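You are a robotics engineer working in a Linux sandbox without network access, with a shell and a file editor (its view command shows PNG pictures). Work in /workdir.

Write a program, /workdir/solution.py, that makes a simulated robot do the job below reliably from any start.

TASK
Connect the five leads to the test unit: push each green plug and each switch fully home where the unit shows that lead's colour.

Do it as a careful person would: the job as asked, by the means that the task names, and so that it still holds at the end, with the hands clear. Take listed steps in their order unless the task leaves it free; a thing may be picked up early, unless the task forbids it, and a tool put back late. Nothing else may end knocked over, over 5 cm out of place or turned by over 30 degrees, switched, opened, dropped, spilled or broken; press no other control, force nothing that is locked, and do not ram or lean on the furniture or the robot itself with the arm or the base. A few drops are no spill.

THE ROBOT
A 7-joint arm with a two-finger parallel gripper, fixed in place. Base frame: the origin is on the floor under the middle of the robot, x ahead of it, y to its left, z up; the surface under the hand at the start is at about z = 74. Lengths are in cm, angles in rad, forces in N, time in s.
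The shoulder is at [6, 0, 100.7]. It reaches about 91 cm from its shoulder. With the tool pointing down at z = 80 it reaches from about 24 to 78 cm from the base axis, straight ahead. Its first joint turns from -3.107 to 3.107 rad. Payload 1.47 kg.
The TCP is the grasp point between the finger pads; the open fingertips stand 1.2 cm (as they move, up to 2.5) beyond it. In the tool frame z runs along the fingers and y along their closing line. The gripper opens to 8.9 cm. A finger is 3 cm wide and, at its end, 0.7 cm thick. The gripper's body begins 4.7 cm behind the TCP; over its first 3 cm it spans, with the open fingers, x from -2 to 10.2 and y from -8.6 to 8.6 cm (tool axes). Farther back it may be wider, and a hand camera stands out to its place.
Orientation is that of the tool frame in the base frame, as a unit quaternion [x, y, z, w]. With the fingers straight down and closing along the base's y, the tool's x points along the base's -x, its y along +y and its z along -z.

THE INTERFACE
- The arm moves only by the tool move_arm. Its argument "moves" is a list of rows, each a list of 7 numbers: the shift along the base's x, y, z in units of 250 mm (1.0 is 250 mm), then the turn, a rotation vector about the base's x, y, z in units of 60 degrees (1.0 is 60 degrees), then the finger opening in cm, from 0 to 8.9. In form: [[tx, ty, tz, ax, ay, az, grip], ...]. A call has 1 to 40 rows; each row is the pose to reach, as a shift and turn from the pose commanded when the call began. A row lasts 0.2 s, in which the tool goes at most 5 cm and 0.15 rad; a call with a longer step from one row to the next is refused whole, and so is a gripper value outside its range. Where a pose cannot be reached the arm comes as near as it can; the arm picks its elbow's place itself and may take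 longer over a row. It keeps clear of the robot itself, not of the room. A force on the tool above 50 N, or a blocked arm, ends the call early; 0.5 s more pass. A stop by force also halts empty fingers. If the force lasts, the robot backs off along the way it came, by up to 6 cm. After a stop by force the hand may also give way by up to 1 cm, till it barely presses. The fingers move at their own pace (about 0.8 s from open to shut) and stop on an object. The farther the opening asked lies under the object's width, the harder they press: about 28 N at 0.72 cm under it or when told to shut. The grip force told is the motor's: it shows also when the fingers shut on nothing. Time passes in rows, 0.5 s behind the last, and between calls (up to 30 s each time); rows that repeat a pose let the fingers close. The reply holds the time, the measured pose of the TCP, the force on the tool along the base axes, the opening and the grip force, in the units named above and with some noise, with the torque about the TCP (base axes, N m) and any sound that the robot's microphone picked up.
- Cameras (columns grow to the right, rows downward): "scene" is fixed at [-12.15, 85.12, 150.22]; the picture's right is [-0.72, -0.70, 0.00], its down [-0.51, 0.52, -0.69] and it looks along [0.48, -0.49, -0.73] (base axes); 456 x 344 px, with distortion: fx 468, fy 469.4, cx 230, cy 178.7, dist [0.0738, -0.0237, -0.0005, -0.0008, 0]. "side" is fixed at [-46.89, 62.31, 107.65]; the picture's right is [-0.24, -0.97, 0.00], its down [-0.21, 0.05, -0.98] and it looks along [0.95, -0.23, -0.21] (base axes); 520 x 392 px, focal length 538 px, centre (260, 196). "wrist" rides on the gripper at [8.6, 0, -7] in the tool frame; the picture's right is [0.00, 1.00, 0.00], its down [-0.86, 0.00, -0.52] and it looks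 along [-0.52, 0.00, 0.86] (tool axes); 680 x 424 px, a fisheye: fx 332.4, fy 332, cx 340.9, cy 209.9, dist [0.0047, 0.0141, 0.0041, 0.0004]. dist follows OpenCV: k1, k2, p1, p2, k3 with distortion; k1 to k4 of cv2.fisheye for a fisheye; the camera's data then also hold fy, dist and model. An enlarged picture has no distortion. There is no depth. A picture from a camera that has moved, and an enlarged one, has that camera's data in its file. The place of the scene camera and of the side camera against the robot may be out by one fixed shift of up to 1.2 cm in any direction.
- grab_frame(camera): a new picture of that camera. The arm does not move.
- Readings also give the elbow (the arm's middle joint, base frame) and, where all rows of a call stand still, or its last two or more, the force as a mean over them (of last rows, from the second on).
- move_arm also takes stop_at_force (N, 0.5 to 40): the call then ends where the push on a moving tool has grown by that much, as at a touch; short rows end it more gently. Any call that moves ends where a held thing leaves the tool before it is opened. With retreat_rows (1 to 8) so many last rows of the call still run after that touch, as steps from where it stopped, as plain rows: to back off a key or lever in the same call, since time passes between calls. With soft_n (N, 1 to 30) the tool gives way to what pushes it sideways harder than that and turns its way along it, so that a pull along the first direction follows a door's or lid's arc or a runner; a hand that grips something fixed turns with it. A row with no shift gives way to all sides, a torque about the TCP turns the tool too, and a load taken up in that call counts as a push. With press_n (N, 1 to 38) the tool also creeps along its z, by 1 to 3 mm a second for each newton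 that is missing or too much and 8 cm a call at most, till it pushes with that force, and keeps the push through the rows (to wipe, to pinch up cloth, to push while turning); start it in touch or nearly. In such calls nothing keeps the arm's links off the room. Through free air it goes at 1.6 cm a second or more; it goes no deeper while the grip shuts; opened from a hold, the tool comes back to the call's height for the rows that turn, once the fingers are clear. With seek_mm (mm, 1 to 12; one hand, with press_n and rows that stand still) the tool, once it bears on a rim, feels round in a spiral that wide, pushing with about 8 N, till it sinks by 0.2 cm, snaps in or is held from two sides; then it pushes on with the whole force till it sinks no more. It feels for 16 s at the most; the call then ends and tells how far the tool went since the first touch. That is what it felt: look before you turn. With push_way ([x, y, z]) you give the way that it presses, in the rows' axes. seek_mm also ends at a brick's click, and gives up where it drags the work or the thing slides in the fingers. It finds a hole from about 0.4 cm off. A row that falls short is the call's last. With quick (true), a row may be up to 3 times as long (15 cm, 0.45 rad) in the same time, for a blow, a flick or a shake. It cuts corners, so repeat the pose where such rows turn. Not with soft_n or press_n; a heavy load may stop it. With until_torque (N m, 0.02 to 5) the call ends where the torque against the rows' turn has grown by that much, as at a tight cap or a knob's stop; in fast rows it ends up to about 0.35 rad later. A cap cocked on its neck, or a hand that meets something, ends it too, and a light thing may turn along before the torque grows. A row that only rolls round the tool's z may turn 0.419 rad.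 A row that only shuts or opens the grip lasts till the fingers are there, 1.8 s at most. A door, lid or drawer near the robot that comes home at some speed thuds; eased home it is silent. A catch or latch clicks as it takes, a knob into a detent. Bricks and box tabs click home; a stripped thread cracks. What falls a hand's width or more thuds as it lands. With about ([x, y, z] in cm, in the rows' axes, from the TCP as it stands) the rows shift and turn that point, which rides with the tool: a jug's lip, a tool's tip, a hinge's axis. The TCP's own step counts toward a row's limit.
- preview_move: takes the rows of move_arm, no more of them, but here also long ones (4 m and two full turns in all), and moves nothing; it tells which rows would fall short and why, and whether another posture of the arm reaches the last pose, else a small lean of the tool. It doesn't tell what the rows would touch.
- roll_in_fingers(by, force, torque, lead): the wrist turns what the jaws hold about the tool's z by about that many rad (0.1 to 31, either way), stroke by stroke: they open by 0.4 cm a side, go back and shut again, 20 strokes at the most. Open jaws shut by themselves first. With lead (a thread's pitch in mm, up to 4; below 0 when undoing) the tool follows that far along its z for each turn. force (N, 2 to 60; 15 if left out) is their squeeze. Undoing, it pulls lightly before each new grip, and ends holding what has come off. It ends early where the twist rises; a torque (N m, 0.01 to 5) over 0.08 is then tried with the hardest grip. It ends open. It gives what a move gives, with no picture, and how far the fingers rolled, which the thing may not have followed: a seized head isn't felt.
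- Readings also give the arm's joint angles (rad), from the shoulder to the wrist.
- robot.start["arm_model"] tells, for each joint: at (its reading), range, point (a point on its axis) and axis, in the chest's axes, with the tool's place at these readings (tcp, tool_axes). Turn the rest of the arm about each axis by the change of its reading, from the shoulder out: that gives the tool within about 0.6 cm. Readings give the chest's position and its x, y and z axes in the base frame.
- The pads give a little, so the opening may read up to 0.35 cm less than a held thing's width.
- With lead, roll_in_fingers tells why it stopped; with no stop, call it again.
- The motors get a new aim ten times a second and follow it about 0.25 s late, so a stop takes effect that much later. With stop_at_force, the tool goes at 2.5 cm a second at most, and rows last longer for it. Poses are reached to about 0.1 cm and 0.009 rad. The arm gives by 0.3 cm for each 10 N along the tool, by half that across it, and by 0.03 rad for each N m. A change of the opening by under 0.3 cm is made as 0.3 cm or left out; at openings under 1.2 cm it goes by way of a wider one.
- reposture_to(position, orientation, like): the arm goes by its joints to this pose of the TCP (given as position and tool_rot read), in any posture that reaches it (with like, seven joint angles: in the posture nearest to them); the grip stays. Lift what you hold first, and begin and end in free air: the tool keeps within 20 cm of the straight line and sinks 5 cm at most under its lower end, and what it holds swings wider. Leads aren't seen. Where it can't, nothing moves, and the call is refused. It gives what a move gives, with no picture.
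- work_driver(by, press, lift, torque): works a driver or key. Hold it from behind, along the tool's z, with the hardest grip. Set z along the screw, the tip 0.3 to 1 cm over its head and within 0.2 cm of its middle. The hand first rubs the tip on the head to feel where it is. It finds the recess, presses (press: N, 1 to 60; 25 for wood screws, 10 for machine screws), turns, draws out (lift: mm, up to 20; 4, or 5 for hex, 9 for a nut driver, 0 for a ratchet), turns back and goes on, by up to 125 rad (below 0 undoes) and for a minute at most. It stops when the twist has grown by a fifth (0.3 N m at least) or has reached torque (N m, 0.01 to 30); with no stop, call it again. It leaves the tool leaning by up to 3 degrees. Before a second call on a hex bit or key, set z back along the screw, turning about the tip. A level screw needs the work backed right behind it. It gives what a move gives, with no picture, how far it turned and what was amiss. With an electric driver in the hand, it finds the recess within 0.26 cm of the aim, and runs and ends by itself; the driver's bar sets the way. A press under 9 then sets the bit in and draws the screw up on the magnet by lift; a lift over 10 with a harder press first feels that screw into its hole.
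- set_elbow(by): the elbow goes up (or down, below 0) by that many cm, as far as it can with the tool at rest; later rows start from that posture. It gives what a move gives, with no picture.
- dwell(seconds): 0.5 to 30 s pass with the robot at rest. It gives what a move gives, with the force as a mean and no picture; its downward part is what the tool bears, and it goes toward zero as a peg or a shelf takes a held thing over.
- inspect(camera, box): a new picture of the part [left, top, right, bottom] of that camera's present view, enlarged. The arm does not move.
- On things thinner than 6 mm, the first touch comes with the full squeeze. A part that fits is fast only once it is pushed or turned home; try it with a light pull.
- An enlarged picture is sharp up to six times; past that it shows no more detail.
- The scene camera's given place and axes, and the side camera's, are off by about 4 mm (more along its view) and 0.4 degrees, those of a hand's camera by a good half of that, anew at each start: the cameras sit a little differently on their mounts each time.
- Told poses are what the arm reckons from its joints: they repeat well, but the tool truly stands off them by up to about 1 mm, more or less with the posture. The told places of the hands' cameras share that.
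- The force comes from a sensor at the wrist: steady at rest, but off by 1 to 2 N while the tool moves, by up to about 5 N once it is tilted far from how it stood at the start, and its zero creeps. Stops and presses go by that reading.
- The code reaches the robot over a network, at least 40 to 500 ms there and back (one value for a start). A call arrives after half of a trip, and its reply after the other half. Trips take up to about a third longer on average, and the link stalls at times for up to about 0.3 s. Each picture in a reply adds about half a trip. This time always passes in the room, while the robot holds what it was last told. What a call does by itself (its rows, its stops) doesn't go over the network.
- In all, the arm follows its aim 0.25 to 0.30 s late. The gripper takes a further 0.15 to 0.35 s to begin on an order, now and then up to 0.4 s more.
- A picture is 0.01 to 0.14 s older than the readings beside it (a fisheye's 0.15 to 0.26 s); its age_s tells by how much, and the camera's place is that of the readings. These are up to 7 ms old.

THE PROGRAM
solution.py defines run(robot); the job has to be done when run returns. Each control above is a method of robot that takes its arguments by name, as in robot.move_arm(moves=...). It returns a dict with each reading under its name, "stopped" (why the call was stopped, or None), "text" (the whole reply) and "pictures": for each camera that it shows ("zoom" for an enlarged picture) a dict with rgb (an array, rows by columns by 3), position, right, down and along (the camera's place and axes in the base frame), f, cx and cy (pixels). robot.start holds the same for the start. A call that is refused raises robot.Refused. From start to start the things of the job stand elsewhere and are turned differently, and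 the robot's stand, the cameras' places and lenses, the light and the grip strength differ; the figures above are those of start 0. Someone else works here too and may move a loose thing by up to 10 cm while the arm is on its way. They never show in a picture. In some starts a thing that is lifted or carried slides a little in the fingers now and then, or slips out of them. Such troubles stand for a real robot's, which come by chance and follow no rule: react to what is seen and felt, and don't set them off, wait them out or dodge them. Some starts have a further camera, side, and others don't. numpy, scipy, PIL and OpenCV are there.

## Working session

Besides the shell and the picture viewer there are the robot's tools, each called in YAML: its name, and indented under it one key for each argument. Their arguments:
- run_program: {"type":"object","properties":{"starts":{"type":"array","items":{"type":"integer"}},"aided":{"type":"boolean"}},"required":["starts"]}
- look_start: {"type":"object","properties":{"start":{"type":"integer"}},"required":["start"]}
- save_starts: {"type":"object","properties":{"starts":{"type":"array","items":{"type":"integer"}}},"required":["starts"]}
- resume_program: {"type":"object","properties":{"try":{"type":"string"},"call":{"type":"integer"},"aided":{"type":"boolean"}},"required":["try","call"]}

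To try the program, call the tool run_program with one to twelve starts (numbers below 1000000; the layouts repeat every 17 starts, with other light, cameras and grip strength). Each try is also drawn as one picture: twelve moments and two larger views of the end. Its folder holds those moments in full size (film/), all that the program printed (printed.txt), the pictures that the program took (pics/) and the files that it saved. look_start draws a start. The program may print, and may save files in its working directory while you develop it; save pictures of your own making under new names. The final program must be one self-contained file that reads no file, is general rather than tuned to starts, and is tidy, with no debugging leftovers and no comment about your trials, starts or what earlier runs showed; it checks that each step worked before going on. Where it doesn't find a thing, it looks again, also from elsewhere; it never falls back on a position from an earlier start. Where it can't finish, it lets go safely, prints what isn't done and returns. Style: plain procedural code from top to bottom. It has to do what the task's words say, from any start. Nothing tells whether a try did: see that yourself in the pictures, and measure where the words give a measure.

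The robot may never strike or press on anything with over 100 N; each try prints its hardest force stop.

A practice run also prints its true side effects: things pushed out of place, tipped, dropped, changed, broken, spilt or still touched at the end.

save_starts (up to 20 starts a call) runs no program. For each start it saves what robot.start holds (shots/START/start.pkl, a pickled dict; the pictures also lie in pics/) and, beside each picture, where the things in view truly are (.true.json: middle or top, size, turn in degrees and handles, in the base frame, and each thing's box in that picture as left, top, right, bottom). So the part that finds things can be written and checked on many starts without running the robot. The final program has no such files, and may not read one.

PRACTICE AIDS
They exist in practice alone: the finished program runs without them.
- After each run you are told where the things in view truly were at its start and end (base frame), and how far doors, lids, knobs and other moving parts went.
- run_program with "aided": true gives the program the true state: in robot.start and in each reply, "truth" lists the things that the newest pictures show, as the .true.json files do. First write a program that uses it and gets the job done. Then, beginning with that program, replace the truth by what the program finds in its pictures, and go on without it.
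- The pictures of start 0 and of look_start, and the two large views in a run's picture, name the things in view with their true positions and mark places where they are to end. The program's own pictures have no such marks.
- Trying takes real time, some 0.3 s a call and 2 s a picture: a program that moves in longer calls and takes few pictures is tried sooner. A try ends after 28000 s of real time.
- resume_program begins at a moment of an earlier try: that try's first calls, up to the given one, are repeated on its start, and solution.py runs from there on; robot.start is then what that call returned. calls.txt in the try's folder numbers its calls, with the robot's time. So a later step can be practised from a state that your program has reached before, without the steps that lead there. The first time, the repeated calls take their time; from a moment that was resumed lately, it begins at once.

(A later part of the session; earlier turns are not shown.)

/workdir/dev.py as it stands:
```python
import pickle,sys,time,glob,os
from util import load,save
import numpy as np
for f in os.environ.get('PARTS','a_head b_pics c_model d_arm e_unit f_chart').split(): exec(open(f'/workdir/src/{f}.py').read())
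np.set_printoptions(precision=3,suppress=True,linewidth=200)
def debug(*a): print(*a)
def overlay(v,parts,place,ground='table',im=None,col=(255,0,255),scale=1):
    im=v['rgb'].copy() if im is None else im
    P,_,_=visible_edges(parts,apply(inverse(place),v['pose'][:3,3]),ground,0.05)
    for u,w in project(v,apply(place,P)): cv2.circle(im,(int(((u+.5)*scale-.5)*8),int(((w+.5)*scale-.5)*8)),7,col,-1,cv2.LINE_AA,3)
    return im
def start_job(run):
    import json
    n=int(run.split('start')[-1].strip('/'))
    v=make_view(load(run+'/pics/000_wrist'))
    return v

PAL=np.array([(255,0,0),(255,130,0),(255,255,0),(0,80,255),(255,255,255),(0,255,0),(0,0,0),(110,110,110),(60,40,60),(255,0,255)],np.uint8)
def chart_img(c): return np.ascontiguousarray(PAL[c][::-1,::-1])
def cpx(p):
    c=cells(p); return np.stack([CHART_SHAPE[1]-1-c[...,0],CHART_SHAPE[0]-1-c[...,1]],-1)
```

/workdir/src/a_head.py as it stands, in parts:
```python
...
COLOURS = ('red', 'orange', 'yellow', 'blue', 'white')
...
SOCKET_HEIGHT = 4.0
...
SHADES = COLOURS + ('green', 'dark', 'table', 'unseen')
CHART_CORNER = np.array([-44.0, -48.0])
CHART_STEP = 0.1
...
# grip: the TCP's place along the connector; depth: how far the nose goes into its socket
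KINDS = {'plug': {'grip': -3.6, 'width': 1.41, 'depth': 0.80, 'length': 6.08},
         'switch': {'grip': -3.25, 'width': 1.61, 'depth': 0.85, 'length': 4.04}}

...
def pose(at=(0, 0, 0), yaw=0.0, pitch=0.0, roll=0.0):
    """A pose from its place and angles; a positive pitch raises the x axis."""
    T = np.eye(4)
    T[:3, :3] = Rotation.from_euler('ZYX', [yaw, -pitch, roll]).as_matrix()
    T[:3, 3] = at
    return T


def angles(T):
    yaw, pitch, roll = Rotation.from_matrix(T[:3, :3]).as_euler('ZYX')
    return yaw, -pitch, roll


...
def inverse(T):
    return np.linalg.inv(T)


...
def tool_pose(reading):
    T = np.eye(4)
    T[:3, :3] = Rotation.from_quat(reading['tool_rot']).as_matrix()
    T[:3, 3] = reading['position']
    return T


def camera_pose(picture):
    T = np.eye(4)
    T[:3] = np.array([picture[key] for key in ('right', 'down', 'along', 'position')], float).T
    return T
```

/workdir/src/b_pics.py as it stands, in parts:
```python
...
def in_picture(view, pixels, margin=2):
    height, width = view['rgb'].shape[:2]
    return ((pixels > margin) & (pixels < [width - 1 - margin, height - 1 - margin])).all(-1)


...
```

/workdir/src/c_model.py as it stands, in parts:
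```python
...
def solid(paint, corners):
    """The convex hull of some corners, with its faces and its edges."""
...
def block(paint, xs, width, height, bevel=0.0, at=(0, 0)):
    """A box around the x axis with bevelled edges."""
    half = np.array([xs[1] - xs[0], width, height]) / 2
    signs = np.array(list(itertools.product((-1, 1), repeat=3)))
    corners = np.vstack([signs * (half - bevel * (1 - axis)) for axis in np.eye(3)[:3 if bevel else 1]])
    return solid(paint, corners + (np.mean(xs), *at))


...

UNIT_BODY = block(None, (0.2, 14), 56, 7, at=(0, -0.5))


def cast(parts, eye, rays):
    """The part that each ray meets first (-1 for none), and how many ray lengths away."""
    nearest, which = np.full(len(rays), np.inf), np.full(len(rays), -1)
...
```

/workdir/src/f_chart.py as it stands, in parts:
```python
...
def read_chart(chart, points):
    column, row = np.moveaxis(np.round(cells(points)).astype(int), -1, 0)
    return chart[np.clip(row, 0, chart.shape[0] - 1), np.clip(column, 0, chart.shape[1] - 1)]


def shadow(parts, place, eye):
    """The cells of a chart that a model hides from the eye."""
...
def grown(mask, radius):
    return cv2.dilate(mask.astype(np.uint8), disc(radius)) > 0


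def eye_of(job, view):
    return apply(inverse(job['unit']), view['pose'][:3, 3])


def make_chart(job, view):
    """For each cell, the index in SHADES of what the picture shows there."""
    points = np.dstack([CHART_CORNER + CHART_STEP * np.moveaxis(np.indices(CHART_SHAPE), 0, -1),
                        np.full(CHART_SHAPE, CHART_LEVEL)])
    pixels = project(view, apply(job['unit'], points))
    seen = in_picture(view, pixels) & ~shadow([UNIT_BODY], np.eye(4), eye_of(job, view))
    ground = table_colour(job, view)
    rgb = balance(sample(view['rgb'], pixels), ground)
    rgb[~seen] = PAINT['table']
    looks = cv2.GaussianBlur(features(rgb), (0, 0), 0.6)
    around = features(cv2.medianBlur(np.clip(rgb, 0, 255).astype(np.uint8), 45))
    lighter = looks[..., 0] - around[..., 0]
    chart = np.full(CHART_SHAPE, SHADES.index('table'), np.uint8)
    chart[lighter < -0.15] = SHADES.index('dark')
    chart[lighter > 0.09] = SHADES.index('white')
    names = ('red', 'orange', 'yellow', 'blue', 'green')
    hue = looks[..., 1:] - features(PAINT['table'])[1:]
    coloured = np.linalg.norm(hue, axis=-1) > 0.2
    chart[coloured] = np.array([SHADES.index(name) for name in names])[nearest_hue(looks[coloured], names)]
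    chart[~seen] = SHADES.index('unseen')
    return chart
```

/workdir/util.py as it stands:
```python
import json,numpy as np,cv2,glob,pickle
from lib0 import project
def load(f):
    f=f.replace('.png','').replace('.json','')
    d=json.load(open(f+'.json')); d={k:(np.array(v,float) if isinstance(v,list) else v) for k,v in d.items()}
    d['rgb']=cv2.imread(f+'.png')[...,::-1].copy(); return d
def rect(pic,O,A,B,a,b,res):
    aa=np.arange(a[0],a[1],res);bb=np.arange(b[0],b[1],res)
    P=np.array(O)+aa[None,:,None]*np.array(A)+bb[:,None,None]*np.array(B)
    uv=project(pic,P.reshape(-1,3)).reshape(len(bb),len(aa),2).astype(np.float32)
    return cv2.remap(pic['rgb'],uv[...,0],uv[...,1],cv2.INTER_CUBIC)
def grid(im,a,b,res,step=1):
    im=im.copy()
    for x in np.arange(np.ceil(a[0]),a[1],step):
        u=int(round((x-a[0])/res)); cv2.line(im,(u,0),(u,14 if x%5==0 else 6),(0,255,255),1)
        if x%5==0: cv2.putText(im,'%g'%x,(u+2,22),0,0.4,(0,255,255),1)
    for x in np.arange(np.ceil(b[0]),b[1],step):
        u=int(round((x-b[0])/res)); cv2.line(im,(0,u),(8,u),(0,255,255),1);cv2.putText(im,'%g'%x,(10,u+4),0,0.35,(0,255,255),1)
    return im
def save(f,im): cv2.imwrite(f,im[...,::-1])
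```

View /workdir/tmp/a.png

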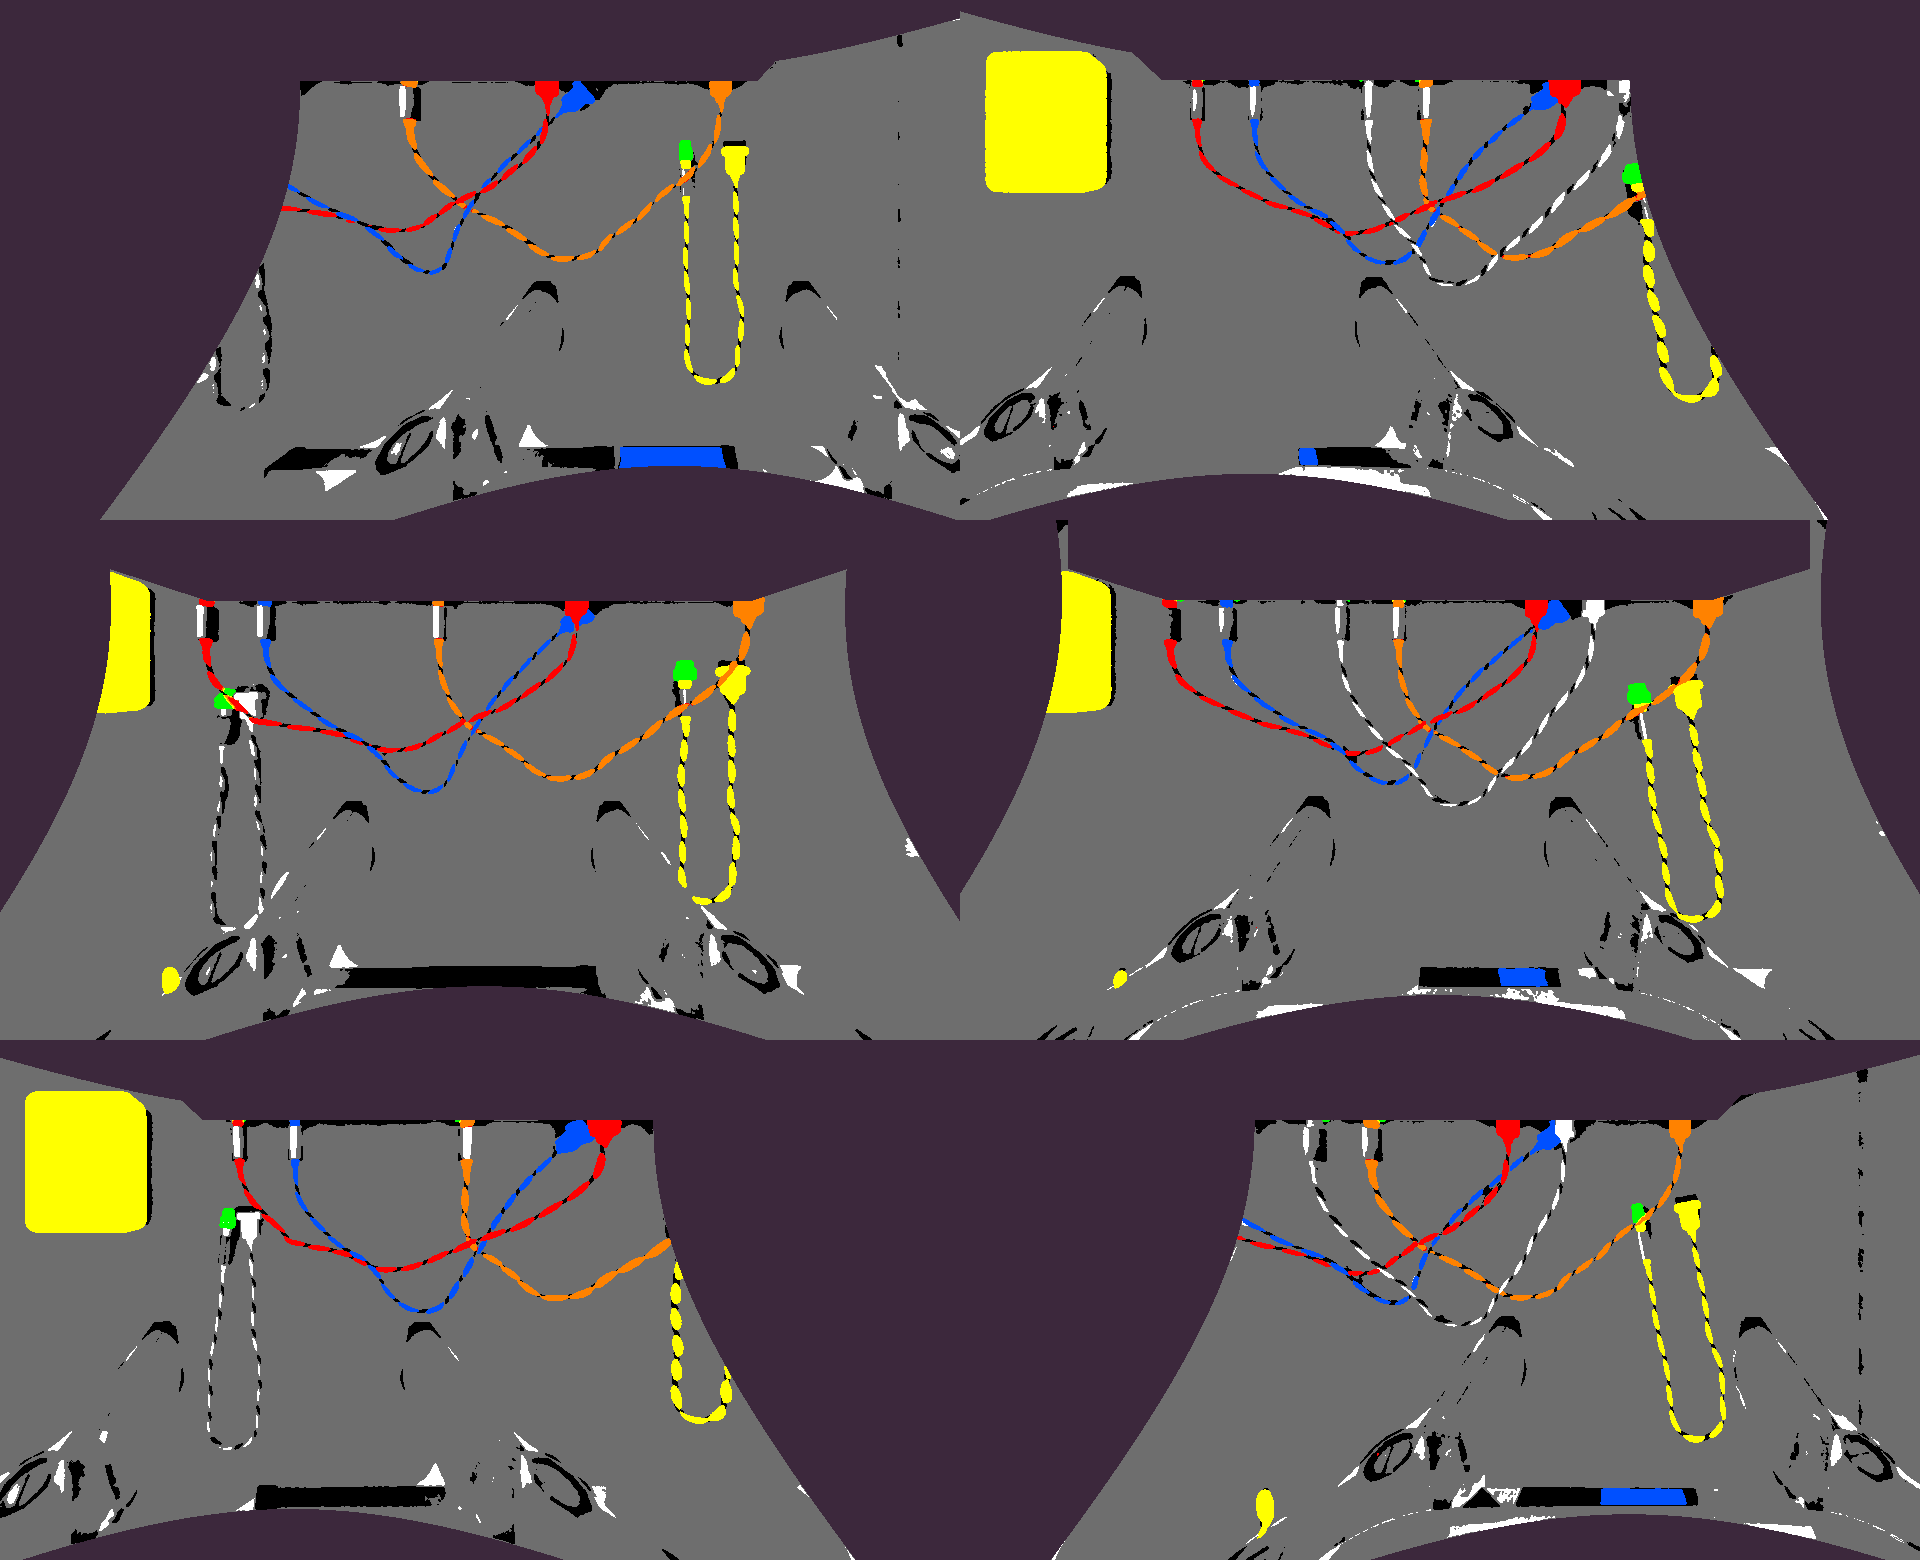

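```bash
cd /workdir; python3 - <<'E'
p='/workdir/src/f_chart.py'
s=open(p).read()
s=s.replace("""    seen = in_picture(view, pixels) & ~shadow([UNIT_BODY], np.eye(4), eye_of(job, view))
""","""    eye = eye_of(job, view)
    tool = inverse(job['unit']) @ view['pose'] @ inverse(job['camera'] @ job['mount'])
    seen = in_picture(view, pixels) & ~shadow([UNIT_BODY], np.eye(4), eye) & ~shadow(OPEN_FINGERS, tool, eye)
""")
s=s.replace("lighter > 0.09","lighter > 0.06")
s+='''

def patch(xs, ys):
    """Points that fill a rectangle and its mirror image."""
    x, y = np.meshgrid(*(np.linspace(*span, 2 + int((span[1] - span[0]) / 0.3)) for span in (xs, ys)))
    return np.c_[np.r_[x.flat, x.flat], np.r_[y.flat, -y.ravel()]]


def turned(points, yaw):
    """Points in the plane, turned by each of some angles."""
    c, s = np.cos(yaw)[..., None], np.sin(yaw)[..., None]
    return np.stack([c * points[:, 0] - s * points[:, 1], s * points[:, 0] + c * points[:, 1]], -1)


def cell_places(mask, every=2):
    return CHART_CORNER + CHART_STEP * every * np.argwhere(mask[::every, ::every])


def spot_connector(chart, kind, colour):
    """The pose in the unit's frame at which a chart looks most like this connector, and how much (0 to 1)."""
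    lead = chart == SHADES.index(colour)
    if kind == 'plug':
        core, anchor = chart == SHADES.index('green'), (-0.9, 0)
        plain = np.isin(chart, [SHADES.index(shade) for shade in ('white', 'dark', 'table')])
        marks = [(core, patch((-0.9, -0.2), (0.1, 0.35)), 1), (~core, patch((0.4, 0.5), (0.1, 0.4)), 0.3),
                 (core, patch((-1.75, -1.0), (0.45, 0.5)), 0.5), (lead, patch((-2.55, -2.15), (0.05, 0.25)), 2),
                 (plain, patch((-5.1, -3.1), (0.1, 0.4)), 0.5), (lead, patch((-6.1, -5.7), (0.0, 0.15)), 1.5)]
    else:
        core, anchor = lead, (-1.9, 0)
        marks = [(chart == SHADES.index('dark'), patch((-0.6, -0.25), (0.15, 0.8)), 1),
                 (lead, patch((-1.35, -1.0), (0.6, 1.05)), 1.5), (lead, patch((-3.2, -1.2), (0.15, 0.65)), 2),
                 (~lead, patch((-3.6, -2.2), (1.25, 1.4)), 0.5), (~lead, patch((-0.45, -0.1), (0.2, 1.0)), 0.5),
                 (lead, patch((-4.1, -3.5), (0.0, 0.12)), 0.5)]
    filled = cv2.blur(core.astype(np.float32), (9, 9)) > 0.55
    too_big = grown(cv2.blur(core.astype(np.float32), (41, 41)) > 0.8, 2.5)
    seeds = cell_places(filled & ~too_big)
    if not len(seeds):
        return None, 0.0
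    yaws = np.arange(48) * 2 * np.pi / 48
    score = sum(weight * read_chart(mask, seeds[:, None, None] + turned(points - anchor, yaws)).mean(-1)
                for mask, points, weight in marks) / sum(weight for _, _, weight in marks)
    seed, k = np.unravel_index(np.argmax(score), score.shape)
    return pose((*seeds[seed], KINDS[kind]['lying'] - SOCKET_HEIGHT), yaws[k]) @ pose((-anchor[0], 0, 0)), score[seed, k]
'''
open(p,'w').write(s)
p='/workdir/src/c_model.py'
s=open(p).read()
s=s.replace("""UNIT_BODY = block(None, (0.2, 14), 56, 7, at=(0, -0.5))
""","""UNIT_BODY = block(None, (0.2, 14), 56, 7, at=(0, -0.5))
OPEN_FINGERS = [solid(None, np.array([(x, side * y, z) for x in (-1.8, 1.8)
                                      for y, z in ((4.2, 1.4), (5.5, 1.4), (8.0, -2.5), (8.6, -6), (4.2, -6))]))
                for side in (-1, 1)]
""")
open(p,'w').write(s)
p='/workdir/src/a_head.py'
s=open(p).read()
s=s.replace("'length': 6.08}","'length': 6.08, 'lying': 0.7}").replace("'length': 4.04}","'length': 4.04, 'lying': 0.5}")
open(p,'w').write(s)
E
cat >> dev.py <<'E'
def fake_job(run):
    import json
    unit,sockets,out=pickle.load(open(run+'/out.pkl','rb'))
    s=pickle.load(open('shots/%d/start.pkl'%(int(run.split('start')[-1])%17),'rb'))
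    job={'unit':unit,'sockets':sockets,'camera':inverse(tool_pose(s))@camera_pose(s['pictures']['wrist']),'mount':np.eye(4),'yaw':angles(unit)[0],'table':unit[2,3]-4}
    return job,out
def true_pose(t, kind, yaw0):
    yaw = math.radians(t['yaw'] + 90)
    if math.cos(yaw - yaw0) < 0: yaw += math.pi
    return pose(t['centre'], yaw) @ pose((3.05 if kind == 'plug' else 2.0, 0, 0))
E
cat > t_c.py <<'E'
exec(open('dev.py').read())
for run in ('runs/012_start6','runs/012_start2'):
    job,out=fake_job(run)
    for k,M in enumerate([o for o in out if o[0]=='mosaic']):
        t=time.time()
        charts=[make_chart(job,v) for v in M[1]]
        line=[]
        for kind in KINDS:
            for c in COLOURS:
                tr=M[2].get(f'{c} lead {kind}')
                if tr is None: continue
                T=inverse(job['unit'])@true_pose(tr,kind,job['yaw'])
                res=[spot_connector(ch,kind,c) for ch in charts]
                P,s=max(res,key=lambda r:r[1])
                if T[2,3]>-1: line.append('%s%s[%.2f]'%(c[0],kind[0],s)); continue
                e=np.linalg.norm(P[:2,3]-T[:2,3]); a=math.degrees(angles(inverse(T)@P)[0])
                line.append('%s%s %.2f'%(c[0],kind[0],s)+(' ERR %.1f %.0f'%(e,a) if e>0.8 or abs(a)>15 else ''))
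        print(k,' | '.join(line),round(time.time()-t,1))
cv2.imwrite('tmp/a.png',np.vstack([chart_img(c) for c in charts])[...,::-1])
E
python3 t_c.py
```

```text
0 rp 1.00 | op 1.00 | yp 1.00 | bp 1.00 | wp 1.00 | rs 0.99 | os 0.97 | ys 1.00 | bs 1.00 | ws 0.98 2.2
1 rp 1.00 | op[0.65] | yp 1.00 | bp 1.00 | wp 1.00 | rs 1.00 | os 1.00 | ys 1.00 | bs 1.00 | ws 0.98 1.9
2 rp 1.00 | op[0.65] | yp 0.98 | bp 1.00 | wp 0.98 | rs 0.98 | os[0.82] | ys 1.00 | bs 1.00 | ws 1.00 1.8
3 rp[0.79] | op[0.65] | yp 0.98 | bp 1.00 | wp 0.98 | rs 1.00 | os[0.82] | ys 1.00 | bs 1.00 | ws 1.00 1.8
4 rp[0.80] | op[0.66] | yp 0.99 | bp[0.64] | wp 0.98 | rs 0.98 | os[0.82] | ys 1.00 | bs 1.00 | ws 0.99 1.6
5 rp[0.80] | op[0.67] | yp 0.99 | bp[0.64] | wp 1.00 | rs 0.99 | os[0.82] | ys 1.00 | bs 1.00 | ws 0.99 1.5
6 rp[0.92] | op[0.67] | yp 0.99 | bp[0.60] | wp 0.94 | rs[0.80] | os[0.82] | ys 1.00 | bs 1.00 | ws 0.85 1.5
7 rp[0.85] | op[0.66] | yp 0.99 | bp[0.50] | wp 0.91 | rs[0.82] | os[0.82] | ys 1.00 | bs 1.00 | ws 0.97 1.5
8 rp[0.40] | op[0.67] | yp 0.99 | bp[0.40] | wp 0.85 ERR 1.5 -11 | rs[0.78] | os[0.82] | ys 1.00 | bs 1.00 | ws 0.93 1.5
9 rp[0.42] | op[0.65] | yp 1.00 | bp[0.40] | wp 0.97 | rs[0.78] | os 0.94 ERR 3.2 -109 | ys 1.00 | bs 1.00 ERR 39.9 -41 | ws 0.92 1.7
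10 rp[0.41] | op[0.69] | yp 1.00 | bp[0.40] | wp 1.00 | rs[0.80] | os 0.94 ERR 3.1 -102 | ys[0.76] | bs 1.00 | ws 0.93 1.5
0 rp 1.00 | op 1.00 | yp 1.00 | bp 1.00 | wp 0.94 | rs 0.99 | os 0.99 | ys 1.00 | bs 1.00 | ws 1.00 2.3
1 rp 1.00 | op[0.66] | yp 1.00 | bp 1.00 | wp 0.93 | rs 1.00 | os 0.99 | ys 1.00 | bs 1.00 | ws 0.99 2.1
2 rp 1.00 | op[0.75] | yp 0.99 | bp 1.00 | wp 0.94 | rs 0.99 | os[0.82] | ys 1.00 | bs 1.00 | ws 0.99 2.0
3 rp[0.66] | op[0.76] | yp 0.99 | bp 1.00 | wp 0.91 | rs 1.00 | os[0.82] | ys 1.00 | bs 1.00 | ws 1.00 1.8
4 rp[0.66] | op[0.74] | yp 0.97 | bp[0.66] | wp 0.92 | rs 1.00 | os[0.81] | ys 0.99 | bs 0.99 | ws 0.99 1.8
5 rp[0.66] | op[0.77] | yp 0.97 | bp[0.64] | wp 0.98 | rs 1.00 | os[0.80] | ys 1.00 | bs 0.99 | ws 0.99 1.8
6 rp[0.66] | op[0.77] | yp 0.98 | bp[0.63] | wp 0.93 | rs[0.80] | os[0.82] | ys 1.00 | bs 0.99 | ws 0.99 1.8
7 rp[0.63] | op[0.77] | yp 0.98 | bp[0.49] | wp 0.97 | rs[0.80] | os[0.80] | ys 1.00 | bs 0.94 | ws[0.82] 1.8
8 rp[0.43] | op[0.78] | yp 0.98 | bp[0.40] | wp[0.66] | rs[0.81] | os[0.82] | ys 1.00 | bs 0.92 | ws[0.82] 1.8
9 rp[0.00] | op[0.00] | yp[0.00] | bp[0.00] | wp[0.00] | rs[0.81] | os[0.80] | ys 0.99 | bs 0.93 ERR 37.4 142 | ws[0.85] 1.6
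10 rp[0.00] | op[0.00] | yp[0.00] | bp[0.00] | wp[0.00] | rs[0.81] | os[0.82] | ys 0.98 | bs 0.94 ERR 37.0 142 | ws[0.82] 1.6
```

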